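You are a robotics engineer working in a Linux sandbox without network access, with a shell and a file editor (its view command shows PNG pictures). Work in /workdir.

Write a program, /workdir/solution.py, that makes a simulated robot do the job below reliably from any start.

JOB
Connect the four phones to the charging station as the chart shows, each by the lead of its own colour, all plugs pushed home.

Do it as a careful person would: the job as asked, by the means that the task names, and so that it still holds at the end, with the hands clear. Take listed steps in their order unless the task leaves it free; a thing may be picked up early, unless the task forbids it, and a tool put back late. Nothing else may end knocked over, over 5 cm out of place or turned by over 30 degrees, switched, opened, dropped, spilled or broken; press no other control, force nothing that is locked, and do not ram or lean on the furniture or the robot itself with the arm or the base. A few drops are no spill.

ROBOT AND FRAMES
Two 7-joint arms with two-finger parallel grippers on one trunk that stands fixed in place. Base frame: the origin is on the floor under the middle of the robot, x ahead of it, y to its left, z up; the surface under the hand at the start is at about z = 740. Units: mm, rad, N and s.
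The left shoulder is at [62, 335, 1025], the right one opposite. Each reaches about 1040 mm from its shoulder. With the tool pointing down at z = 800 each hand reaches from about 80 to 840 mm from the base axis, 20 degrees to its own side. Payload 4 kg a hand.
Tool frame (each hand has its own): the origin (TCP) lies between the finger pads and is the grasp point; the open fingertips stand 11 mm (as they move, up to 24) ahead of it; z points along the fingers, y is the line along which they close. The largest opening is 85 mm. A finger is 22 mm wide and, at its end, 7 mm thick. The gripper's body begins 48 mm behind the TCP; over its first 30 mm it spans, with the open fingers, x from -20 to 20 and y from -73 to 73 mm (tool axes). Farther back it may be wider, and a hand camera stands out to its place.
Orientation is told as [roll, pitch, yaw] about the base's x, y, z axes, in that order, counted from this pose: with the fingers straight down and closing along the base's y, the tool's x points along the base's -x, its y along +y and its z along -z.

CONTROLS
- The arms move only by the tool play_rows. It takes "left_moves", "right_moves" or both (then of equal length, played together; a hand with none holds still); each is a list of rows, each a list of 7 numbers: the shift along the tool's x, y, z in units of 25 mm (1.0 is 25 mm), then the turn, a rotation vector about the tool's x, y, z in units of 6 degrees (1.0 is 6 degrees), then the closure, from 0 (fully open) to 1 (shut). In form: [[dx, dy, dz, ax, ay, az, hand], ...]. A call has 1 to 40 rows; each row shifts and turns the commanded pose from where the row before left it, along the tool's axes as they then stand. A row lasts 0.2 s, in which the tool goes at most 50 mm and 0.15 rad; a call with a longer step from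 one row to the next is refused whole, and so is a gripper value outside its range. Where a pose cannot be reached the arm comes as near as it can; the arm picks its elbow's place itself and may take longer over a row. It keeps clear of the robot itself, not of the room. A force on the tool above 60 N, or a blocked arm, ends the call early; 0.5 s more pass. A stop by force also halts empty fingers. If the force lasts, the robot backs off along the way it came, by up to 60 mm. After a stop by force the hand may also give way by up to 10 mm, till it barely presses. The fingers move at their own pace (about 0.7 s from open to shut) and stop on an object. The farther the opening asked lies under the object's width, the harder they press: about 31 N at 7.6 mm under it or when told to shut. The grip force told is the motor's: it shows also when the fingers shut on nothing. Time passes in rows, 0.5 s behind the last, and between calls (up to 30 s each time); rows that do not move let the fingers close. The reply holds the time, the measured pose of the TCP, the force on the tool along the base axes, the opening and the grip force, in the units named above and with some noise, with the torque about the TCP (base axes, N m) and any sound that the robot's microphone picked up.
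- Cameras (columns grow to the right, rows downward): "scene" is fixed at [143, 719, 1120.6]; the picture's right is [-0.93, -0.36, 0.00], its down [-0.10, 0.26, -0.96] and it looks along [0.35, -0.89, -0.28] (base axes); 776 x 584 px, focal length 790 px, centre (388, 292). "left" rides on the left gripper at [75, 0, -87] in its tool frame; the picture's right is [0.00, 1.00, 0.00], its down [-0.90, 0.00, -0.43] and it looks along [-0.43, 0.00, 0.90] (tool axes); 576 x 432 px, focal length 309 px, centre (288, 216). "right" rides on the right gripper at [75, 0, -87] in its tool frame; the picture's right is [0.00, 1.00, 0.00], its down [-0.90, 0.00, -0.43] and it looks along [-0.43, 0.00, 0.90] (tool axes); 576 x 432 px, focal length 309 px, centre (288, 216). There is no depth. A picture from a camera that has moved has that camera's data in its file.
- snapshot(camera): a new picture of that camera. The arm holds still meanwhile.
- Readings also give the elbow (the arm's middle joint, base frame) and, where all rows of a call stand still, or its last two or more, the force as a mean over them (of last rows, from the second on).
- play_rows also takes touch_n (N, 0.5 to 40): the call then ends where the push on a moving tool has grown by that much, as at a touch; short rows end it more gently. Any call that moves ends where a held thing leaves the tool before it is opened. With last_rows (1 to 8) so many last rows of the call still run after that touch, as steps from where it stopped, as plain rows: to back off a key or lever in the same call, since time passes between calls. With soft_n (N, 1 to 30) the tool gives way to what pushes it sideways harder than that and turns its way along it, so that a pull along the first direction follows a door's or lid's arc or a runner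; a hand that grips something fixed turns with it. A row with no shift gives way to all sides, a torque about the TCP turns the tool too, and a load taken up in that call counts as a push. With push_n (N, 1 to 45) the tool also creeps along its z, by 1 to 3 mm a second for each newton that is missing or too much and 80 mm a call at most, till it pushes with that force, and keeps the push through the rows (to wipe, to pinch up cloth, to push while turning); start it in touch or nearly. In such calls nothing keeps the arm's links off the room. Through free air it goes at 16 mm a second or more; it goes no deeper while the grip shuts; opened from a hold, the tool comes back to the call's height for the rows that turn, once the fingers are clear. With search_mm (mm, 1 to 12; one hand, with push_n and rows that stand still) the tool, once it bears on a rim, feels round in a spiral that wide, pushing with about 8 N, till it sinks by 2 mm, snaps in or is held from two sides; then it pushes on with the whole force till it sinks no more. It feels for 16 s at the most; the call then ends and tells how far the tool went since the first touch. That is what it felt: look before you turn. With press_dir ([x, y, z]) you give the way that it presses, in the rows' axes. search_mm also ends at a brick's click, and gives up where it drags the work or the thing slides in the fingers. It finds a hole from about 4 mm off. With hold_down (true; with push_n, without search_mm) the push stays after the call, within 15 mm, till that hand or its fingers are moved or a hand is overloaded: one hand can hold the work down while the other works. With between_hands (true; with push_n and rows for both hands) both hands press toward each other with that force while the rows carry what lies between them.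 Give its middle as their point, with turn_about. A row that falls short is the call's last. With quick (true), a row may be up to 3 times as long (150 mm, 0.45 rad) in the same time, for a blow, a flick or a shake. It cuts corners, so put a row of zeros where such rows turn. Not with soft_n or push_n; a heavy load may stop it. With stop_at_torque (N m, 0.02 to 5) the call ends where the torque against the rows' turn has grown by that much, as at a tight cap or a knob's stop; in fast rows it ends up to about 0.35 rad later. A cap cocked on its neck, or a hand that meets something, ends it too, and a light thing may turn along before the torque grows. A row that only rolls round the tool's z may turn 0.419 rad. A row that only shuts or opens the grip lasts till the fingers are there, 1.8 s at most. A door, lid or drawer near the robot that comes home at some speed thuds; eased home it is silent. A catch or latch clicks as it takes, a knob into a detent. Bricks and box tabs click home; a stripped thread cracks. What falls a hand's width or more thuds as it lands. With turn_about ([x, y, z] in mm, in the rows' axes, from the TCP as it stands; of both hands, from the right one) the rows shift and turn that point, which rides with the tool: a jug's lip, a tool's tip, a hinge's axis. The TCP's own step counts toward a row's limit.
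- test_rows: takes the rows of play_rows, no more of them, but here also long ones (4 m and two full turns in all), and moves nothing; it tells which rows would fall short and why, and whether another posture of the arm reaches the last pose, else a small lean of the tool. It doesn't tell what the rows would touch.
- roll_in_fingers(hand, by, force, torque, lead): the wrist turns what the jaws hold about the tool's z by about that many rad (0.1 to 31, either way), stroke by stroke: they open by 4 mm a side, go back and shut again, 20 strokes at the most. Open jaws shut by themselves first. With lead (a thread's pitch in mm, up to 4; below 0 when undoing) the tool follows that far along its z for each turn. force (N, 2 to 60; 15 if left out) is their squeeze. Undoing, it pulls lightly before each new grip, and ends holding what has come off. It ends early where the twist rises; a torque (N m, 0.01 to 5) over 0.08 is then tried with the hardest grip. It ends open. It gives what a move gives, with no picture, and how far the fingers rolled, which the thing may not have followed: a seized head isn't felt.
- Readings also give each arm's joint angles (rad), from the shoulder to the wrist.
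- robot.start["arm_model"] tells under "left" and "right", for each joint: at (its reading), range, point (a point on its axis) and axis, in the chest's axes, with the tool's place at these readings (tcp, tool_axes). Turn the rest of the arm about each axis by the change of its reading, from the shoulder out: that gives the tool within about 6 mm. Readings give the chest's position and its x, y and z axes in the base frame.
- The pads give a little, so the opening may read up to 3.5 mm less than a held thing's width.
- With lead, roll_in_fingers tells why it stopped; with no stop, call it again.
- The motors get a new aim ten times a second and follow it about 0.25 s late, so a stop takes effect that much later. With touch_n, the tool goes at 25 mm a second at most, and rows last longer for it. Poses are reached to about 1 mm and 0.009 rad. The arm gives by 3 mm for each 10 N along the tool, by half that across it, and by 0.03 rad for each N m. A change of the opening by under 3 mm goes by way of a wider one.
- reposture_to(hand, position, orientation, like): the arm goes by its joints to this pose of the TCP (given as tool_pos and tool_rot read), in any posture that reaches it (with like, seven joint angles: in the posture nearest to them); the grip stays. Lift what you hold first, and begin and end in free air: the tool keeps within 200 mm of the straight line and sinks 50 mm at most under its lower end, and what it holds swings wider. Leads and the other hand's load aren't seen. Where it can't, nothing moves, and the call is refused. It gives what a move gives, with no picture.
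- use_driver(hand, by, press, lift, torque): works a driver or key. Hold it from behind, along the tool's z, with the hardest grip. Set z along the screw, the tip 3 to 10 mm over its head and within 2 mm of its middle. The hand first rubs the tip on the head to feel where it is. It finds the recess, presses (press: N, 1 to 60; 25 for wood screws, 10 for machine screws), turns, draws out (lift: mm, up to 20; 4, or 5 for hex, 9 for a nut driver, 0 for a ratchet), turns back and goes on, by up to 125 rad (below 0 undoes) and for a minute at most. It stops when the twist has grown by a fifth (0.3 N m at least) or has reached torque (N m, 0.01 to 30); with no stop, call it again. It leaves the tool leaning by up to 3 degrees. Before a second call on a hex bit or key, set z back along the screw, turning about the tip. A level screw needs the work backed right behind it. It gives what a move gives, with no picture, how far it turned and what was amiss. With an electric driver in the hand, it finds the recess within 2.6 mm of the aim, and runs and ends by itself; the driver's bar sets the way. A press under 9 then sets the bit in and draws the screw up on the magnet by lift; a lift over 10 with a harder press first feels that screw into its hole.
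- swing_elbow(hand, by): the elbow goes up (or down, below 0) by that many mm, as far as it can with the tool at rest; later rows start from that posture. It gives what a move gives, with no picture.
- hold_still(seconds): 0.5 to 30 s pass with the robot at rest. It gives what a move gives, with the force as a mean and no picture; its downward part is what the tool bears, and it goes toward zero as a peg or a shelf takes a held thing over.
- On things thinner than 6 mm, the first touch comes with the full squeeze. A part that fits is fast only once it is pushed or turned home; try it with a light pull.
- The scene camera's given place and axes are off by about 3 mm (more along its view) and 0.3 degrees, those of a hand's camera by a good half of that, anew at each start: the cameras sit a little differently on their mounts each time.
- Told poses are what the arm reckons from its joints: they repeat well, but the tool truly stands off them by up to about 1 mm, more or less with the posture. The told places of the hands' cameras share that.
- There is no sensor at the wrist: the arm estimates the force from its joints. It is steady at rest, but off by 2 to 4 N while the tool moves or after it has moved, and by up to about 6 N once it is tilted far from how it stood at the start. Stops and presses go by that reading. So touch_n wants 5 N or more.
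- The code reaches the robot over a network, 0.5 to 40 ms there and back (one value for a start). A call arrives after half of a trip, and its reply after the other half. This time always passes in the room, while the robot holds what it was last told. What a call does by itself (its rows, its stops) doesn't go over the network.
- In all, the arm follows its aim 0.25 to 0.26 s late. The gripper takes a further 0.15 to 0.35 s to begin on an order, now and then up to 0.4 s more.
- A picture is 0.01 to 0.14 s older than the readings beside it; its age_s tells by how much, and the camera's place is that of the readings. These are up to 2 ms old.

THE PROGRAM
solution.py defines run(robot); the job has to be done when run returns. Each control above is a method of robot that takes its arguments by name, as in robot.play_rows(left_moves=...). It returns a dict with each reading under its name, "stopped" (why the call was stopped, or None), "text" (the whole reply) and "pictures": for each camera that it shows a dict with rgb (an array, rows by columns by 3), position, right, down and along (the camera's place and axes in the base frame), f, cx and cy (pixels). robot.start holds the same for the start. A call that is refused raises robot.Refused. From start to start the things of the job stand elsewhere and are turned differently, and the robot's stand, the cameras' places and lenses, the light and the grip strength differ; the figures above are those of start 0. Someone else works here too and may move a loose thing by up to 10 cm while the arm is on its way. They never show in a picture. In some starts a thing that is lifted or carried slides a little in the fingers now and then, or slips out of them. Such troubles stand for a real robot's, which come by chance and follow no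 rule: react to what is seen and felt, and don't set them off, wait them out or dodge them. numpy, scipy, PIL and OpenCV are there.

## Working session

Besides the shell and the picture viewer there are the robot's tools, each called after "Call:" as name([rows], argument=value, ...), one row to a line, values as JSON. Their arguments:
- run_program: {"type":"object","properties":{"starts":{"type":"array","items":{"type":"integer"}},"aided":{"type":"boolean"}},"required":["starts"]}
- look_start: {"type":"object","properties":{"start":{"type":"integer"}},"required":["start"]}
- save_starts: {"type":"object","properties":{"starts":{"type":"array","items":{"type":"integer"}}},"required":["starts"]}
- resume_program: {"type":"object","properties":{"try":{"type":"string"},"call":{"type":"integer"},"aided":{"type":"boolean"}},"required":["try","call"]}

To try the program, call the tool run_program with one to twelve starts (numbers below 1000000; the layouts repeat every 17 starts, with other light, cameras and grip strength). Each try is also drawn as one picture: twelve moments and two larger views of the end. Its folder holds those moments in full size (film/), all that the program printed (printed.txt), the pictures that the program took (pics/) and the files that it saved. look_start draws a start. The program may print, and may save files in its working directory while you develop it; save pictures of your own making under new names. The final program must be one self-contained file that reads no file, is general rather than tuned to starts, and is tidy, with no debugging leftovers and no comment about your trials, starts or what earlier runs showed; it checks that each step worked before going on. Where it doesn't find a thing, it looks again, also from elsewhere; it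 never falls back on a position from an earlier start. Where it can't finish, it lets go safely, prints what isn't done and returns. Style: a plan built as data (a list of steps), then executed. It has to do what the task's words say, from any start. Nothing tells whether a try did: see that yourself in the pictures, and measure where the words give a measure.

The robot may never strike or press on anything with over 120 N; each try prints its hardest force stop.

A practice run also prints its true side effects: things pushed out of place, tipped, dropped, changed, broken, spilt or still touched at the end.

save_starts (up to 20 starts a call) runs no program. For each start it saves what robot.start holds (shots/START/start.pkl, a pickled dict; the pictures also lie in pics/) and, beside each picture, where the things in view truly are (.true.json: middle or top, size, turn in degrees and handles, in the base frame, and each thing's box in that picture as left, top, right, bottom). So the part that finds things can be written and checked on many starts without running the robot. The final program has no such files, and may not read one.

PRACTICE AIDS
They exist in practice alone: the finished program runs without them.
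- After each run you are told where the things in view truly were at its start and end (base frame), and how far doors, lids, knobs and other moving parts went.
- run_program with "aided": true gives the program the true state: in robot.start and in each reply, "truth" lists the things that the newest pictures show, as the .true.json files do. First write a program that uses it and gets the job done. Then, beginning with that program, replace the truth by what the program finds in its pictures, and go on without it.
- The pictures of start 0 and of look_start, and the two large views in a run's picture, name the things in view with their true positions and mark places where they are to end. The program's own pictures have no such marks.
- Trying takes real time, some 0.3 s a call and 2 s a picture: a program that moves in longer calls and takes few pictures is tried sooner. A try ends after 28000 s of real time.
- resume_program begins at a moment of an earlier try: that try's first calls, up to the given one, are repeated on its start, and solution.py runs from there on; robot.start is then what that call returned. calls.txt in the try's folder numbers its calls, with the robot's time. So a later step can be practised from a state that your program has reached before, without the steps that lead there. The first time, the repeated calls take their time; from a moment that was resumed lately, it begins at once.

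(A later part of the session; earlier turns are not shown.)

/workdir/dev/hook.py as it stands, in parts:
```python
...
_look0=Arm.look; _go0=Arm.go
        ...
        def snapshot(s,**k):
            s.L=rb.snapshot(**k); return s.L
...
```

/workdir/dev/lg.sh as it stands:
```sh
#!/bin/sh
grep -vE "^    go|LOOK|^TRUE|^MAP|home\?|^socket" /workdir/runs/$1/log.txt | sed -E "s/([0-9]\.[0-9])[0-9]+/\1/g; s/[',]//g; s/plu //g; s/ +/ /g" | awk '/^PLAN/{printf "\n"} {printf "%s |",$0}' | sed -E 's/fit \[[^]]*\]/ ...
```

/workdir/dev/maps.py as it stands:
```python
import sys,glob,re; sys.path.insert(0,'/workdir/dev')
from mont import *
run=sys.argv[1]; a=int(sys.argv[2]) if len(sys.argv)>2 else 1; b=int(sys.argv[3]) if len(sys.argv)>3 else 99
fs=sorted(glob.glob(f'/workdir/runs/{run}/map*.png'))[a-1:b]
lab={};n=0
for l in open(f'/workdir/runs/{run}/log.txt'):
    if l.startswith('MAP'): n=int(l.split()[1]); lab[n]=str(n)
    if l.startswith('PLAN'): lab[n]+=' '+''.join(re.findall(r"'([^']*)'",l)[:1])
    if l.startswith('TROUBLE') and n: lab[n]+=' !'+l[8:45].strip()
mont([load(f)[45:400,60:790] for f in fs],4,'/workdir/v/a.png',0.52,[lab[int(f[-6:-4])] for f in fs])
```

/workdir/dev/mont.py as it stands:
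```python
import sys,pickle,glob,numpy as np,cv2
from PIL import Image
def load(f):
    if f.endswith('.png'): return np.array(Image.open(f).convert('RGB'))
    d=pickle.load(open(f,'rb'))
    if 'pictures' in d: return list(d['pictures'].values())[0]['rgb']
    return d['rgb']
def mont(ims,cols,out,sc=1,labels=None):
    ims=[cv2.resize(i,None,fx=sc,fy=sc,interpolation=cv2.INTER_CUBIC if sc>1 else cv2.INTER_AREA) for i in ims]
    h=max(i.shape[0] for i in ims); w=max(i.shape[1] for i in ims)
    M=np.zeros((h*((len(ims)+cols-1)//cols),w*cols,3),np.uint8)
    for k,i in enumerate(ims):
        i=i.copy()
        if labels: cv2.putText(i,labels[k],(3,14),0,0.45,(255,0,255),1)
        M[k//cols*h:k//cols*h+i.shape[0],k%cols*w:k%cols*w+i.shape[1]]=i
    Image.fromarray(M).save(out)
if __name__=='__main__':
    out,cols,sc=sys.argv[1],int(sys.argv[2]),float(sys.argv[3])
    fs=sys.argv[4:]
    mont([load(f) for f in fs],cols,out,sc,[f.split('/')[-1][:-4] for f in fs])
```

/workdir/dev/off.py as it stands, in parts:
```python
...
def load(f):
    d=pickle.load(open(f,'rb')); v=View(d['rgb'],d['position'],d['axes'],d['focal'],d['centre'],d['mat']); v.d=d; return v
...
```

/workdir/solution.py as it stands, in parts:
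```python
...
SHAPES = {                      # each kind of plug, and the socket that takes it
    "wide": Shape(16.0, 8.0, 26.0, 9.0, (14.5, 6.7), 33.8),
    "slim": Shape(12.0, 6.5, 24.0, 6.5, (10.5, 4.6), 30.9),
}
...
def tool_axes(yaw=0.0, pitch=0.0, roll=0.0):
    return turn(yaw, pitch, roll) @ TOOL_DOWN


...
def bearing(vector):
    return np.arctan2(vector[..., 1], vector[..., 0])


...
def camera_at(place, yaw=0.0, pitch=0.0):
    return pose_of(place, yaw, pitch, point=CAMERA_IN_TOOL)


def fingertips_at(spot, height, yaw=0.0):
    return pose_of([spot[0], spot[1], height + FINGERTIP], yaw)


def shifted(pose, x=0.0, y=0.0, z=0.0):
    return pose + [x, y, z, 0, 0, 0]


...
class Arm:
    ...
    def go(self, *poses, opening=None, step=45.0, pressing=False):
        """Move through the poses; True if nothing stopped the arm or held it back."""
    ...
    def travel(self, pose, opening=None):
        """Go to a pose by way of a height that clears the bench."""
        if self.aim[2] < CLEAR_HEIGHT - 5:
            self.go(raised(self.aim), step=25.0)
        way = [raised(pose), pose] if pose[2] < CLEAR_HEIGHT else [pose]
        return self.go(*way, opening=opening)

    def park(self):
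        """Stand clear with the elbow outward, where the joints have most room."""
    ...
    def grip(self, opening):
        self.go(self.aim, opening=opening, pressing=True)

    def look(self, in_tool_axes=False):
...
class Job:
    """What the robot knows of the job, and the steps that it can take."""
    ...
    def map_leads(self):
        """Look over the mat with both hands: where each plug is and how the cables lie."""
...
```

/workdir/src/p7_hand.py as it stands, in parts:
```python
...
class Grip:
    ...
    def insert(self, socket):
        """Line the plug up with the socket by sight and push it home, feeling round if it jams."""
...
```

View /workdir/v/a.png

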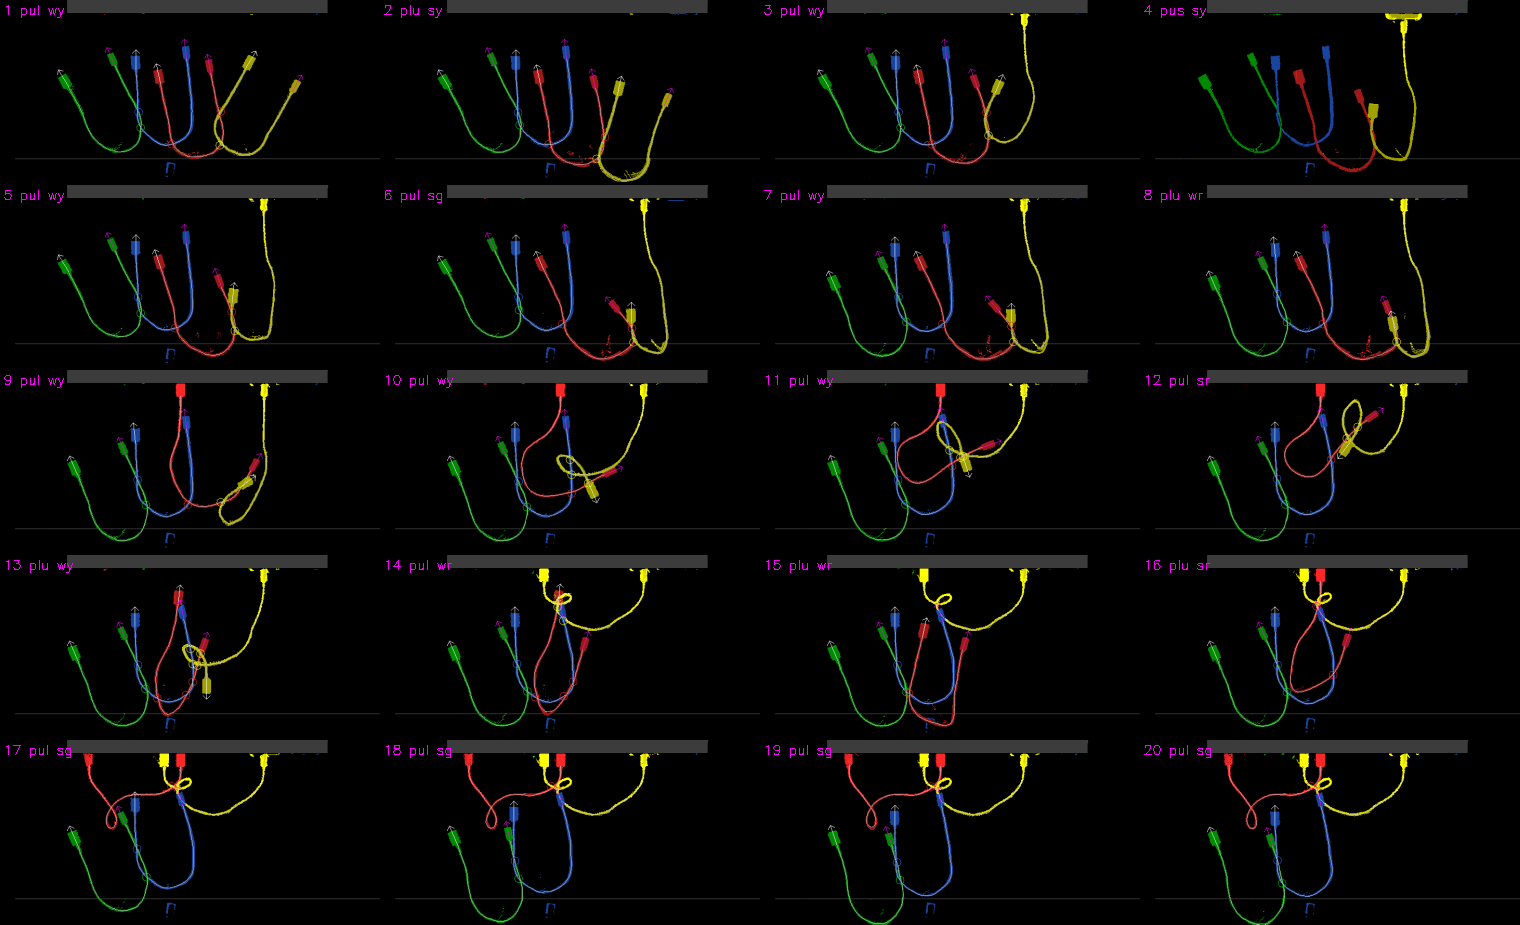

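```bash
cd /workdir; sh dev/lg.sh 011_start3 | cut -c1-230; python3 dev/maps.py 011_start3; cp v/a.png v/b.png; grep "NOT OK" runs/011_*/log.txt | cut -c1-330; sh dev/lg.sh 011_start13 | cut -c1-230; python3 dev/maps.py 011_start13; cp v/a.png v/c.png;  sh dev/lg.sh 011_start9 | cut -c1-230; python3 dev/maps.py 011_start9
```

```text
PLAN [sb wb sg wg wr pul sr sr pul wy wy sy] 7.4 | fit [-43.5 96.4 3.2 -0.0 0. ] 0.9 14.1 | ends [-14.8 12. ] height 21.6 width 12.0 | slide [0.4 0.2] socket [-0.9 0. 0. ] 0.7 | press short -1.1 True |
PLAN [pul wb wb wg sg wr pul sr sr pul wy wy sy] 10.8 | pull [-74.7 39.4] 1.0 [-33.5 -85.6] |
PLAN [pul wb wb pul sg sg wg wr pul sr sr pul wy wy sy] 12.5 | pull [-101.5 -23.6] 1.0 [-26.4 -62.6] |
PLAN [pul wg wg wb pul sg sg wr pul sr sr pul wy wy sy] 8.7 | pull [-132.9 -26.8] -0.9 [-28.0 43.7] |
PLAN [pul wb wb wg pul sg sg wr pul sr sr pul wy wy sy] 8.6 | pull [-183.4 -76.6] 0.9 [-29.2 -87.2] |
PLAN [pul wg wg wb pul sg sg wr pul sr sr pul wy wy sy] 9.3 | pull [-204.9 -74.4] -0.4 [-50.0 14.1] |
PLAN [wg sg wb wr pul sr sr pul wy wy sy] 6.7 | fit [-141.0 -85.5 -5.6 -0.0 0. ] 0.6 21.8 | ends [-15.4 9.2] height 21.4 width 12.0 |TROUBLE the fingers did not close squarely on the wide green plug |
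PLAN [pul wb wb pul wg wg pul sg sg wr pul sr sr pul wy wy sy] 10.5 | pull [-221.6 -138.1] 1.3 [ 10.9 -99.4 ] |
PLAN [pul wb wb pul wy wy sy pul wr wr sr pul wg wg sg] 18.3 | pull [-222.8 -143.5] 1.4 [ 10.0 -91.4] |
PLAN [wy sy pul wg wg pul sg sg wb pul wr wr sr] 10.1 | fit [ -28.2 -184.3 4.4 0.1 0. ] 0.9 6.7 | ends [-16. 14.4] height 20.7 width 16.0 | slide [0.4 0.6] socket [-1.2 -0.3 0. ] 0.7 | press short -1.6 True |
PLAN [pul sy sy sb pul wg wg pul sg sg pul wb wb wr pul sr sr] 8.0 | pull [ -52.9 -184.0] -1.1 [-31.3 77.9] |
PLAN [pul sb sb sy pul wg wg pul sg sg pul wb wb wr pul sr sr] 7.8 | pull [ -72.2 -206.5] 1.4 [-37.9 -65.8] |
PLAN [pul sy sy sb pul wg wg pul sg sg pul wb wb pul wr wr sr] 10.6 | pull [ -95.5 -165.0] -1.4 [-8.8 75.4] |
PLAN [pul sb sb sy pul wg wg sg pul wr wr pul sr sr wb] 12.0 | pull [ -94.4 -182.2] 1.6 [ -9.1 -75.4] |
PLAN [sb pul sy sy pul wg wg pul sg sg pul wb wb pul wr wr sr] 10.6 |TROUBLE there is no room for the fingers beside the slim blue plug |
PLAN [pul sy sy pul sb sb pul wg wg pul sg sg wb pul wr wr sr] 10.7 | pull [-17.5 61.7] -0.2 [ 25.0 -12.4] |TROUBLE the fingers did not get down to the cable of the slim yellow plug |
PLAN [pul wb wb pul sb sb pul sy sy pul wg wg pul sg sg pul wr wr sr] 13.4 | pull [-207. -196.] 1.6 [ 8.5 -51.2] |
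PLAN [wb pul sb sb pul sy sy pul wg wg wr pul sr sr pul sg sg] 9.1 | fit [-205.1 -198.4 4.4 1.3 0. ] 0.8 20.4 | ends [-16.6 13.2] height 21.5 width 16.0 | slide [0.4 1. ] socket [0.3 0.3 0. ] 0.7 | press short -1.0 True |
PLAN [sy pul sb sb pul wg wg wr pul sr sr pul sg sg] 11.9 | fit [ -97.7 -213.2 2.7 -1.3 0. ] 0.9 21.8 | ends [-14.6 12.2] height 20.8 width 12.0 | slide [0. 0.] socket [-0.9 0.6 0. ] 0.8 | press short -0.9 True |
PLAN [pul wr wr pul sb sb pul sr sr pul wg wg pul sg sg] 10.7 | pull [-228.9 -166.1] 0.6 [-31.1 -41.6] |
runs/011_start13/log.txt:    go r t=237.0 [-262.7    29.04   28.3    -1.08    0.      0.  ] err [ 5.21 -0.5   1.6  -0.65  0.    0.9 ] F [8.3, -2.7, 2.1] w 2.9  q [ 0.7  0.8 -0.5  1.8  0.6  0.7  0.6] NOT OK None[]
runs/011_start3/log.txt:    go r t=328.8 [-210.64 -237.55   28.3     1.37    0.      0.  ] err [-7.73 80.47  7.    0.19  0.6   0.5 ] F [-2.8, 1.7, -2.3] w 1.5  q [-0.3  1.2 -1.5  2.5  1.4  1.2  2.4] NOT OK None['right hand out of reach, approached as far as the arm can']
runs/011_start3/log.txt:    go r t=617.8 [-17.51  61.77  39.3   -0.26   0.     0.  ] err [-1.73  5.91 20.    0.13 -1.9   1.5 ] F [-2.7, -1.8, 4.6] w 14.1  q [ 0.2  1.  -1.   1.6  1.   1.1  1.4] NOT OK stopped in row 14 (right hand): the held thing left the tool; the commanded pose is now the measured one[]
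runs/011_start3/log.txt:    go r t=618.5 [-19.24  67.68 100.    -0.26  -0.02   0.01] err [  0.1   0.8 -40.5   0.    0.5  -0.1] F [-1.9, 0.9, 1.5] w 13.7  q [ 0.2  1.  -1.   1.6  1.   1.1  1.4] NOT OK stopped in row 1 (right hand): the held thing left the tool; the commanded pose is now the measured one[]
runs/011_start6/log.txt:    go l t=678.1 [-332.68  128.25   28.3    -0.1     0.      0.  ] err [ 46.61 -20.08   6.7   -0.07   0.5    0.7 ] F [-0.9, 0.5, -2.1] w 2.0  q [-0.2  1.2 -1.5  2.5  1.4  1.2  0.9] NOT OK None['left hand out of reach, approached as far as the arm can']
runs/011_start6/log.txt:    go l t=706.4 [-336.48  126.89   28.3    -0.1     0.      0.  ] err [ 54.   -22.03  -1.7    0.01   0.2   -0.2 ] F [2.2, 1.0, 0.0] w 1.5  q [-0.   0.8 -1.   2.5  1.4  0.6  1.1] NOT OK None['left hand out of reach, approached as far as the arm can']
runs/011_start6/log.txt:    go l t=735.4 [-338.1   125.77   28.3    -0.15    0.      0.  ] err [ 54.22 -22.01  -2.4    0.14   0.     0.2 ] F [-0.2, 0.4, -0.3] w 2.0  q [-0.   0.8 -1.   2.5  1.4  0.7  1.1] NOT OK None['left hand out of reach, approached as far as the arm can']

PLAN [wr sy sb wb pul sr sr wy pul wg wg sg] 10.8 | fit [-81.5 -12.7 4.3 -0.1 0. ] 0.8 21.8 | ends [-17.6 12. ] height 21.1 width 16.1 | slide [0. 0.4] socket [0.3 0. 0. ] 0.7 | press short -0.2 True |
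PLAN [sy sb wb pul sr sr wy pul wg wg sg] 11.0 | fit [-152.3 -144.5 3.5 0.3 0. ] 0.8 21.8 | ends [-15.6 11.8] height 21.0 width 12.0 | slide [0.6 0.2] socket [ 0. -0.6 0. ] 0.8 | press short -0.6 True |
PLAN [sb wb pul sr sr wy pul wg wg sg] 10.1 | fit [-39.2 75.6 3.6 0.0 0. ] 0.8 21.8 | ends [-15.4 11.6] height 21.0 width 12.0 | slide [-0.4 -1. ] socket [-0.6 -0.6 0. ] 0.7 | press short -0.2 True |
PLAN [wb pul sr sr wy pul sg sg wg] 8.2 | fit [-53.1 110.9 4.3 1.1 0. ] 0.9 21.8 | ends [-15. 13.4] height 20.7 width 16.1 | slide [1.6 1.4] socket [ 0.6 -0.3 0. ] 0.7 | press short -0.3 True |
PLAN [pul sr sr wy pul wg wg sg] 9.4 | pull [-209.5 -36.0] -1.0 [-53.1 65.0] |
PLAN [pul sr sr wy pul wg wg sg] 8.2 | pull [-217.5 -5.5] -1.2 [-39.8 64.7] |
PLAN [pul wy wy sr pul wg wg sg] 10.1 | pull [-241.2 -15.4] 1.4 [ 11.0 -75.2 ] |
PLAN [wy pul sr sr sg wg] 8.1 |TROUBLE there is no room for the fingers beside the wide yellow plug |
PLAN [pul wg wg sg pul wy wy sr] 9.0 | pull [-44.7 234.3] -0.5 [-24.6 13.2] |
PLAN [sr sg wg pul wy wy] 5.0 |TROUBLE the slim red plug is not where it was |
PLAN [sg wg pul sr sr pul wy wy] 6.3 | fit [ 34.1 304.8 7.2 -0.6 0. ] 0.8 21.8 | ends [-17.8 11.2] height 21.1 width 16.1 |TROUBLE the fingers did not close squarely on the slim green plug |
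PLAN [wg pul sg sg sr pul wy wy] 8.2 | fit [-40.5 230.8 -5.6 -0.6 0. ] 0.6 21.8 | ends [-16.2 9. ] height 20.6 width 12.0 |TROUBLE the fingers did not close squarely on the wide green plug |
PLAN [pul wy wy sr pul sg sg pul wg wg] 11.9 | pull [-231.9 -62.1] 1.4 [ -5.4 -27.4] |TROUBLE the fingers missed the cable of the wide yellow plug |

PLAN [wy sy sg wg pul wb wb pul wr wr sr pul sb sb] 7.1 | fit [-35.2 -40.6 4.5 -0.1 0. ] 0.9 21.8 | ends [-17.8 12.4] height 20.5 width 15.9 | slide [0.4 0.2] socket [0.3 0. 0. ] 0.8 | press short -0.6 True |
PLAN [sy sg wg pul sb sb pul wb wb pul wr wr pul sr sr] 7.6 | fit [ -48.6 -140.0 3.7 -0.1 0. ] 0.9 21.8 | ends [-14.8 12.2] height 20.9 width 11.9 | slide [0.2 0. ] socket [-0.3 0. 0. ] 0.8 | press short -1.3 True |
PLAN [sg wg pul sb sb pul wb wb pul wr wr pul sr sr] 7.6 | fit [-70.6 173.3 2.6 0.5 0. ] 0.8 21.8 | ends [-15.2 11.6] height 20.3 width 11.9 | slide [-0.2 -0.6] socket [-1.2 -0.6 0. ] 0.8 | press short -0.9 True |
PLAN [wg pul sb sb pul wb wb pul wr wr pul sr sr] 7.8 | fit [-120.1 259.8 3.8 0.5 0. ] 0.8 21.8 | ends [-16.8 12.6] height 19.8 width 15.9 | slide [-0.2 0.4] socket [-0.3 0. 0. ] 0.7 | press short -1.0 True |
PLAN [pul sb sb pul wb wb pul wr wr pul sr sr] 8.0 | pull [-167.7 -83.9] 0.0 [-88.6 24.6] |
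PLAN [sb pul wb wb pul wr wr pul sr sr] 6.4 | fit [-189.7 -64.2 3.4 0.0 0. ] 0.9 21.8 | ends [-15.2 12. ] height 21.7 width 11.9 | slide [0.8 0.6] socket [ 0.3 -0.9 0. ] 0.9 | press short -0.9 True |
PLAN [pul wb wb pul wr wr pul sr sr] 5.4 | pull [-178.5 -44.1] 0.9 [-75.9 -2.4] |
PLAN [pul wb wb pul wr wr pul sr sr] 4.9 | pull [-220.8 -37.0] 1.2 [-15.3 -41.2] |
PLAN [wb pul wr wr pul sr sr] 3.6 | fit [-226.4 -47.3 3.2 1.2 0. ] 0.8 21.8 | ends [-17. 12.4] height 20.7 width 15.9 | slide [-0.4 -0.2] socket [-0.6 0. 0. ] 0.8 | press short -0.9 True |
PLAN [pul wr wr pul sr sr] 3.9 | pull [-173.1 -19.9] -0.0 [-68. 0.0] |
PLAN [pul wr wr pul sr sr pul wy wy] 6.9 | pull [-228.8 -21.5] -0.0 [-43.9 2.8] |
PLAN [pul wr wr pul sr sr wy] 10.4 | pull [-258.2 -27.7] 0.1 [-31.9 -30.2] |
PLAN [pul sr sr wr wy] 10.9 | pull [-186.2 -134.2] 0.4 [-87.2 -29.3] |
PLAN [sr wr wy] 9.4 | fit [-205.7 -136.8 1.8 0.6 0. ] 0.9 6.9 | ends [-15. 12.] height 21.3 width 11.9 | slide [ 0.2 -0.2] socket [-0.6 -0.3 0. ] 0.9 | press short -0.8 True |
PLAN [pus sy] 9.4 |
PLAN [wr wy] 0.8 | fit [-205.6 -20.9 5.0 2.8 0. ] 0.9 8.1 | ends [-18. 12.4] height 20.2 width 16.5 | slide [-0.6 -1.6] socket [ 0.3 -0.3 0. ] 0.9 | press short -0.8 True |
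PLAN [wy] 0.7 | fit [-167.4 38.9 3.5 0.8 0. ] 0.9 21.8 | ends [-18.2 11.8] height 20.5 width 15.9 | slide [0. 0.4] socket [0.6 0. 0. ] 0.8 | press short -1.2 True |
PLAN [] 0.0 |
```

View /workdir/v/b.png

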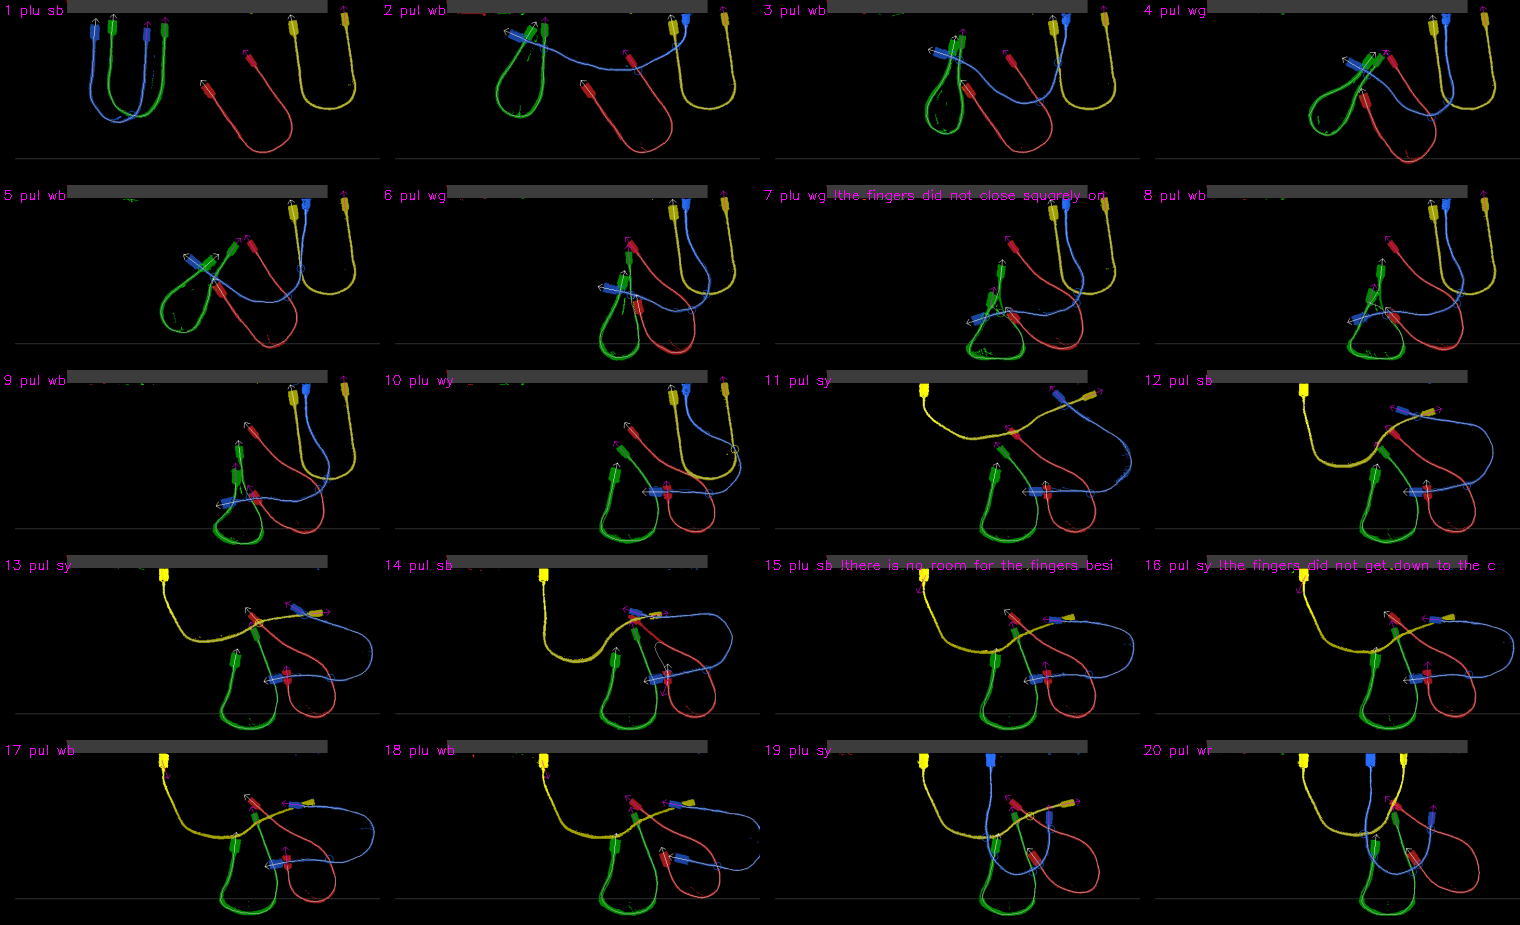

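View /workdir/v/c.png

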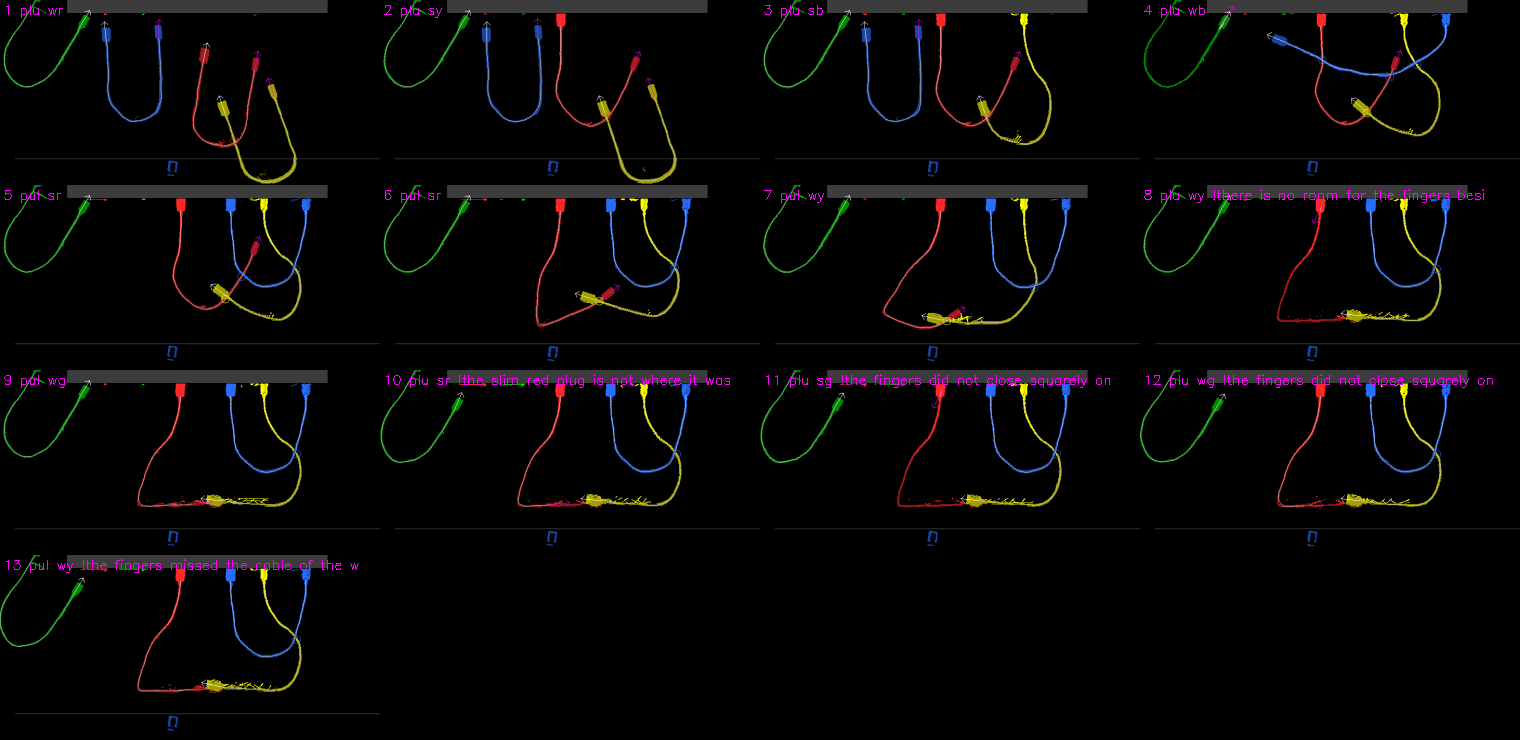

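View /workdir/v/a.png

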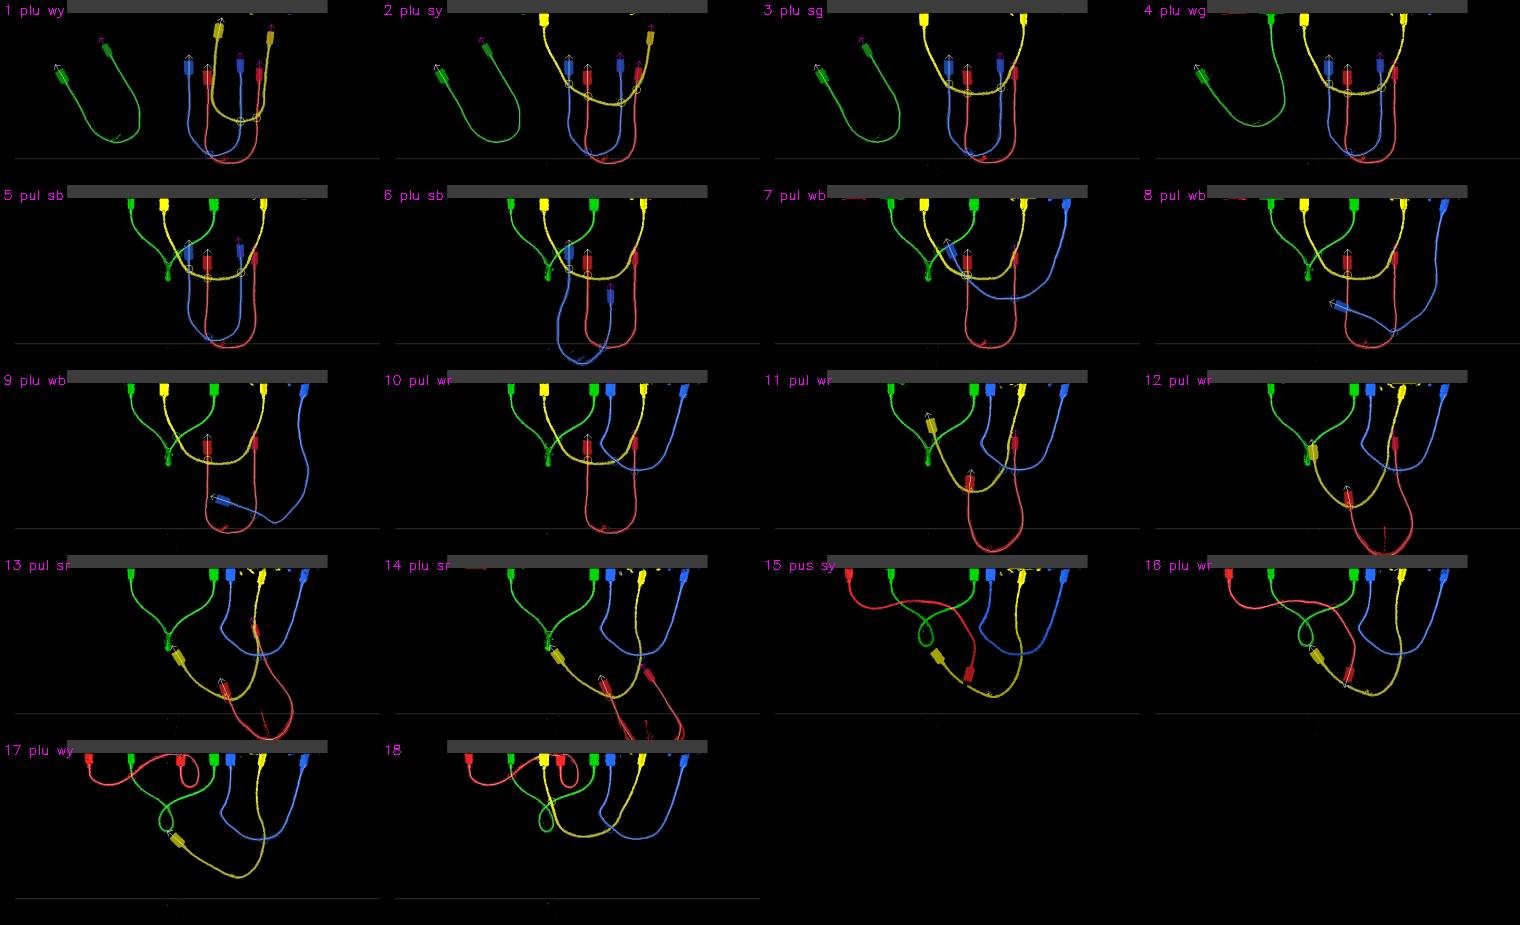

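```bash
cd /workdir; cat dev/e7.py | head -20; cat dev/mont.py; head -5 runs/011_start9/calls.txt; grep -n -B3 "^MAP 10" runs/011_start9/log.txt | cut -c1-200; grep -n -B3 "^MAP 1 " runs/011_start13/log.txt | cut -c1-250; grep "^socket" runs/011_start13/log.txt; grep -n "reposture" runs/011_start9/calls.txt | sed -n '22,26p';  grep -n "reposture" runs/011_start13/calls.txt | sed -n '4,8p'
```

```text
def run(robot):
    L,R=Arm(robot,'left'),Arm(robot,'right')
    for a in (L,R): a.take_posture([400.,a.sign*260.,1100.])
    R.go(pose_of([380,-430,320],-0.3))
    v=L.look_from([400,0,510])
    ph={c:find_phone(v,c) for c in COLOURS}; dbg(ph)
    P=np.array(sorted([p[0] for p in ph.values()],key=lambda p:p[1]))
    o=np.r_[P.mean(0),0]; yaw=bearing(P[-1]-P[0])-np.pi/2
    for a in (L,R): a.set_frame(o,yaw)
    for a in (L,R):
        a.go(camera_at([-240,a.sign*100,160]))
        v=a.look(True); a.camera_shift,a.camera_turn=mount_error(v,a.width); a.mat=v.mat
        vs=[a.look_from([-90,0,170],pitch=-0.2),a.look_from([-140,0,110],pitch=-0.7)]
        st=find_station(vs); a.set_frame(*st)
        print(a.side,st[0],a.origin,np.degrees(bearing(a.frame[:,0])).round(2))
        num=port_numerals(a.look())
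        a.look_from([-140,a.sign*168,110],pitch=-0.7); a.look_from([-90,a.sign*168,170],pitch=-0.2)
        if a is R: print(read_chart(a.look_from([-130,0,290],pitch=-0.9),num))
        for u,y in ((-70,0),(-210,0),(-210,210),(-70,210)): a.look_from([u,a.sign*y,250],pitch=0.25)
        a.go(pose_of([-150,a.sign*430,320],a.sign*0.3))
import sys,pickle,glob,numpy as np,cv2
from PIL import Image
def load(f):
    if f.endswith('.png'): return np.array(Image.open(f).convert('RGB'))
    d=pickle.load(open(f,'rb'))
    if 'pictures' in d: return list(d['pictures'].values())[0]['rgb']
    return d['rgb']
def mont(ims,cols,out,sc=1,labels=None):
    ims=[cv2.resize(i,None,fx=sc,fy=sc,interpolation=cv2.INTER_CUBIC if sc>1 else cv2.INTER_AREA) for i in ims]
    h=max(i.shape[0] for i in ims); w=max(i.shape[1] for i in ims)
    M=np.zeros((h*((len(ims)+cols-1)//cols),w*cols,3),np.uint8)
    for k,i in enumerate(ims):
        i=i.copy()
        if labels: cv2.putText(i,labels[k],(3,14),0,0.45,(255,0,255),1)
        M[k//cols*h:k//cols*h+i.shape[0],k%cols*w:k%cols*w+i.shape[1]]=i
    Image.fromarray(M).save(out)
if __name__=='__main__':
    out,cols,sc=sys.argv[1],int(sys.argv[2]),float(sys.argv[3])
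    fs=sys.argv[4:]
    mont([load(f) for f in fs],cols,out,sc,[f.split('/')[-1][:-4] for f in fs])
1 2.2 s reposture_to
2 4.9 s reposture_to
3 7.8 s play_rows
4 7.8 s snapshot
5 11.7 s play_rows
327-    go r t=384.8 [ -15.92 -180.    181.15    0.      0.27    0.  ] err [ 0.62 -0.16  0.25 -0.2   0.7  -0.2 ] F [2.0, 0.3, -0.6] w 85.3  q [-0.1  0.9 -1.   1.2  0.6  1.5  2.3] 
328-  LOOK v097_r_map_leads
329-    go r t=387.7 [ -52.59 -505.3   320.      0.      0.      0.  ] err [ 1.1  0.4 -0.2  0.2 -0.2  0. ] F [1.1, -0.9, 0.0] w 85.3  q [-1.1  0.6 -1.3  1.4  0.6  1.5  2.9] 
330:MAP 10 wr [-124  -20    4] 0 | sr [-116 -110    3] 0
36-    go r t=62.4 [ -15.92 -180.    181.15    0.      0.27    0.  ] err [0.09 0.38 0.15 0.03 0.4  0.2 ] F [-0.7, -1.3, 0.3] w 85.2  q [-0.1  1.  -1.1  1.   0.7  1.7  2.4] 
37-  LOOK v016_r_map_leads
38-    go r t=65.1 [-105.19 -505.82  320.      0.      0.      0.  ] err [ 0.1 -0.5  0.8  0.   0.   0.2] F [0.4, -1.1, -0.2] w 85.2  q [-1.1  0.7 -1.4  1.4  0.6  1.6  2.9] 
39:MAP 1 wr [-82 -14   4] -12 | sr [ -98 -112    3] -12 | wg [-18 220   4] -30 | sg [ 26 308   3] -30 | wy [-184  -50    4] 18 | sy [-150 -144    3] 18 | wb [-42 176   4] 6 | sb [-38  74   3] 0
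socket ('red', 'slim') [  0.6  206.97  30.9 ] [  0.3  207.27  30.9 ]
socket ('green', 'slim') [  0.6  127.24  30.9 ] [  0.6  127.84  30.9 ]
socket ('yellow', 'slim') [   0.6 -128.5   30.9] [  -0.3 -128.2   30.9]
socket ('blue', 'slim') [   0.6 -205.7   30.9] [   0.  -208.1   30.9]
272:272 350.1 s reposture_to
298:298 381.3 s reposture_to
304:304 389.2 s reposture_to
322:322 410.4 s reposture_to
328:328 418.4 s reposture_to
22:22 46.7 s reposture_to
34:34 59.0 s reposture_to
40:40 65.9 s reposture_to
66:66 97.9 s reposture_to
72:72 105.9 s reposture_to
```

```bash
cd /workdir && cat > dev/exp.py <<'E'

import glob as _g
def restore(robot,run):
    job=Job(robot)
    for a in job.arms:
        d=_pk.load(open(sorted(_g.glob(f'/workdir/runs/{run}/v*_{a.side[0]}_map_leads.pkl'))[0],'rb'))
        a.origin,a.frame,a.mat=d['origin'],d['frame'],d['mat']; a.aim=np.zeros(6); a.aim=a.pose
        v=_look0(a,True); T=tool_axes(*d['pose'][3:])
        a.camera_shift=(d['position']-d['pose'][:3])@T-v.position
        a.camera_turn=(np.linalg.inv(v.axes)@(d['axes']@T)).T
    for c,p,y in (('red',32,208),('green',-32,128),('yellow',64,-128),('blue',-64,-208)):
        job.sockets[c,'wide']=np.array([0,p,33.8]); job.sockets[c,'slim']=np.array([.6,y,30.9])
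    return job
_S=[0]
def scene(robot):
    _S[0]+=1; cv2.imwrite('s%02d.png'%_S[0],robot.snapshot(camera='scene')['pictures']['scene']['rgb'][...,::-1])
E
cat > dev/x1.py <<'E'
def run(robot):
    job=restore(robot,'011_start9'); L,R=job.arms
    M=_pk.load(open('/workdir/runs/011_start9/map10.pkl','rb')); course=M['red'][0]
    L.go(camera_at([-170,300,190],-1.0+0*0,-0.0)); 
    L.go(camera_at([-170,280,170],1.57,1.45))
    i=29; spot=course[i]; yaw=bearing(course[i+2]-course[i-2]); print(spot,yaw)
    down=fingertips_at(spot,0.3,yaw)
    R.travel(shifted(down,z=15),14.); R.go(down,step=4.,pressing=True); R.grip(0.); L.look()
    for dx,dz in ((15,60),(40,110),(50,140),(50,170),(40,200),(20,230),(0,230)):
        R.go(shifted(down,x=dx,z=dz),step=8.); L.look()
    R.go(fingertips_at([-80,-270],230,yaw),step=12.); robot.hold_still(seconds=2); L.look(); scene(robot)
    for u,z in ((-90,175),(-130,140),(-190,80),(-225,5)):
        R.go(fingertips_at([u,-270],z,yaw),step=8.); L.look()
    R.grip(14.); R.park(); L.park()
    job.plugged={(c,k) for c in ('green','yellow','blue') for k in SHAPES}
    job.map_leads()
E
cat src/p*.py dev/hook.py dev/exp.py dev/x1.py > solution.py
```

```text
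(no output)
```

Call:
resume_program(try="011_start9", call=304, aided=true)

```text
start 9: the program ran to its end; ended at 467 s after 57 calls; force stops 0; side effects: none; picture: runs/012_start9/film.png
truly, at the start (base frame, mm): red lead middle [299.0, -32.0, 742.0]; wide red plug middle [404.0, 16.0, 744.0], turned -87.0 degrees; slim red plug middle [409.0, -84.0, 743.0], turned -92.0 degrees; green lead middle [337.0, 200.0, 742.0]; wide green plug middle [406.0, 297.0, 744.0], turned -60.0 degrees; slim green plug middle [455.0, 210.0, 743.0], turned -60.0 degrees; yellow lead middle [379.0, -45.0, 743.0]; wide yellow plug middle [494.0, -7.0, 744.0], turned -98.0 degrees; slim yellow plug middle [479.0, -106.0, 743.0], turned -98.0 degrees; blue lead middle [317.0, 0.0, 743.0]; wide blue plug middle [423.0, 52.0, 744.0], turned -89.0 degrees; slim blue plug middle [426.0, -48.0, 743.0], turned -89.0 degrees; return label middle [518.0, -355.0, 815.0], turned -90.0 degrees; red cased phone middle [596.0, 243.0, 771.0], turned -90.0 degrees; green cased phone middle [596.0, 163.0, 771.0], turned -90.0 degrees; blue cased phone middle [596.0, -173.0, 771.0], turned -90.0 degrees
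truly, at the end (base frame, mm): red lead middle [328.0, -231.0, 746.0]; wide red plug middle [444.0, -206.0, 744.0], turned -104.0 degrees; slim red plug middle [421.0, -264.0, 743.0], turned -78.0 degrees; green lead middle [428.0, 85.0, 768.0]; wide green plug middle [517.0, 3.0, 774.0], turned -90.0 degrees; slim green plug middle [517.0, 163.0, 771.0], turned -90.0 degrees; yellow lead middle [418.0, 1.0, 756.0]; wide yellow plug middle [517.0, 99.0, 774.0], turned -90.0 degrees; slim yellow plug middle [517.0, -93.0, 771.0], turned -90.0 degrees; blue lead middle [413.0, -82.0, 757.0]; wide blue plug middle [516.0, -29.0, 774.0], turned -90.0 degrees; slim blue plug middle [511.0, -170.0, 771.0], turned -102.0 degrees; return label middle [518.0, -355.0, 815.0], turned -90.0 degrees; label feeder middle [566.0, -355.0, 777.0], turned -90.0 degrees; teal mailer left inner wall middle [397.0, -500.0, 741.0], turned to -0.0 degrees (shut 90.0, open 0.0); teal mailer left wall top middle [397.0, -532.0, 741.0], turned to -0.0 degrees (shut 90.0, open 0.0)
truly, parts that move: teal mailer left inner wall turns from 90 (shut) to 0 (open) degrees: -0 at the start, -0 to -0 on the way, -0 at the end; teal mailer left wall top turns from 90 (shut) to 0 (open) degrees: -0 at the start, -0 to -0 on the way, -0 at the end
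[-288.8   -55.64] -1.7462297926079884
```

```bash
cd /workdir; grep -E "^    go" runs/012_start9/log.txt | head -19 | cut -c1-175; python3 dev/mont.py v/a.png 5 0.55 runs/012_start9/v0*_l_run.pkl runs/012_start9/s01.png runs/012_start9/map01.png; python3 - <<'E'
import sys; sys.path.insert(0,'/workdir/dev')
from mont import *
fs=sorted(glob.glob('/workdir/runs/012_start9/v0*_l_run.pkl'))
ims=[load(f)[0:330,100:480] for f in fs]+[cv2.resize(load('/workdir/runs/012_start9/s01.png'),(380,286)),cv2.resize(load('/workdir/runs/012_start9/map01.png'),(380,200))]
mont(ims,5,'/workdir/v/a.png',0.85)
E
```

```text
    go l t=391.6 [-129.48  236.89  103.     -1.     -0.      0.  ] err [-0.86 -0.78 -0.1  -0.16  0.4  -0.4 ] F [1.9, 0.0, 0.2] w 85.3  q [-0.7  1.1 -1.5  2.1  1.1  1.3  2.8] 
    go l t=398.0 [-170.06  202.67   85.06    1.57    1.45    0.  ] err [0.57 0.2  0.44 2.54 0.   2.1 ] F [-0.6, 1.2, -2.0] w 85.3  q [-1.3  1.7 -1.   2.   0.1  0.8  2.1] 
    go r t=401.8 [-288.8   -55.64   39.3    -1.75    0.      0.  ] err [-0.42  0.21 -0.1   0.02 -0.7  -0.4 ] F [1.4, -0.7, 0.0] w 14.3  q [ 1.1  0.6  0.1  2.1 -0.1  0.4  0.4] 
    go r t=403.1 [-288.8   -55.64   24.3    -1.75    0.      0.  ] err [-0.02  0.11 -0.1   0.22 -0.4  -0.3 ] F [0.8, 1.2, 0.3] w 14.3  q [ 1.1  0.6  0.   2.2 -0.1  0.4  0.4] 
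    go r t=404.2 [-288.8   -55.64   24.3    -1.75    0.      0.  ] err [ 0.18 -0.09 -0.2   0.12  0.    0.2 ] F [1.6, 0.5, -0.4] w 2.7  q [ 1.1  0.6  0.   2.2 -0.1  0.4  0.4] 
    go r t=406.4 [-273.8   -55.64   84.3    -1.75    0.      0.  ] err [-0.92 -0.48  0.5   0.02  0.    0.2 ] F [1.5, 1.3, -1.1] w 2.7  q [ 1.1  0.5  0.1  2.1 -0.   0.6  0.4] 
    go r t=408.4 [-248.8   -55.64  134.3    -1.75    0.      0.  ] err [-1.42 -0.16 -0.1   0.02  0.    0.2 ] F [1.2, -0.6, -1.3] w 2.7  q [ 1.   0.4  0.1  2.  -0.   0.8  0.5] 
    go r t=409.9 [-238.8   -55.64  164.3    -1.75    0.      0.  ] err [-0.32 -0.15 -0.    0.02  0.    0.  ] F [0.2, 0.4, -0.4] w 2.7  q [ 1.   0.4  0.1  1.9 -0.   0.9  0.5] 
    go r t=411.2 [-238.8   -55.64  194.3    -1.75    0.      0.  ] err [-0.12 -0.25  0.4   0.12  0.    0.2 ] F [1.0, 0.3, -1.6] w 2.7  q [ 1.   0.3  0.1  1.9 -0.   1.   0.5] 
    go r t=412.6 [-248.8   -55.64  224.3    -1.75    0.      0.  ] err [-1.02  0.14 -0.1   0.12  0.    0.2 ] F [0.9, 0.7, -0.9] w 2.7  q [ 1.   0.3  0.   1.8 -0.   1.   0.4] 
    go r t=414.3 [-268.8   -55.64  254.3    -1.75    0.      0.  ] err [-0.72  0.22 -0.1   0.12  0.    0.2 ] F [1.4, 0.4, -0.8] w 2.7  q [ 1.   0.2  0.   1.8 -0.   1.1  0.4] 
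    go r t=415.4 [-288.8   -55.64  254.3    -1.75    0.      0.  ] err [-1.12  0.2   0.2   0.12  0.    0.2 ] F [1.8, 0.8, -0.9] w 2.7  q [1.1 0.2 0.  1.8 0.  1.1 0.3] 
    go r t=421.1 [ -80.   -270.    254.     -1.75    0.      0.  ] err [-1.51 -0.33 -0.2   0.02  0.    0.  ] F [1.9, 0.2, -1.1] w 2.7  q [ 0.5  0.3  0.3  1.7 -0.1  1.2  1.3] 
    go r t=425.6 [ -90.   -270.    199.     -1.75    0.      0.  ] err [-1.31  0.06 -0.5   0.02  0.    0.2 ] F [1.8, -0.3, -1.0] w 2.7  q [ 0.5  0.3  0.3  1.9 -0.1  1.   1.3] 
    go r t=427.6 [-130.   -270.    164.     -1.75    0.      0.  ] err [-1.31  0.22 -0.8   0.12  0.    0.2 ] F [1.1, -0.6, 0.0] w 2.7  q [ 0.5  0.3  0.3  2.1 -0.1  0.8  1.2] 
    go r t=430.4 [-190.   -270.    104.     -1.75    0.      0.  ] err [-1.81 -0.74 -1.    0.12  0.    0.  ] F [1.7, 0.2, 0.1] w 2.7  q [ 0.6  0.3  0.3  2.3 -0.2  0.5  1.3] 
    go r t=433.3 [-225.   -270.     29.     -1.75    0.      0.  ] err [-1.51 -1.17 -0.2   0.02  0.    0.2 ] F [1.3, 0.0, 1.1] w 2.7  q [ 0.4  0.5  0.1  2.5 -0.3  0.1  1.3] 
    go r t=434.5 [-225.   -270.     29.     -1.75    0.      0.  ] err [-1.61 -1.17 -0.2   0.02  0.    0.  ] F [1.3, 0.0, 1.1] w 14.0  q [ 0.4  0.5  0.1  2.5 -0.3  0.1  1.3] 
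    go r t=435.6 [-225.   -270.    100.     -1.75    0.      0.  ] err [-1.31 -1.77 -0.5   0.02  0.2   0.  ] F [1.4, 0.1, -0.8] w 14.0  q [ 0.6  0.3  0.3  2.4 -0.2  0.5  1.2] 
```

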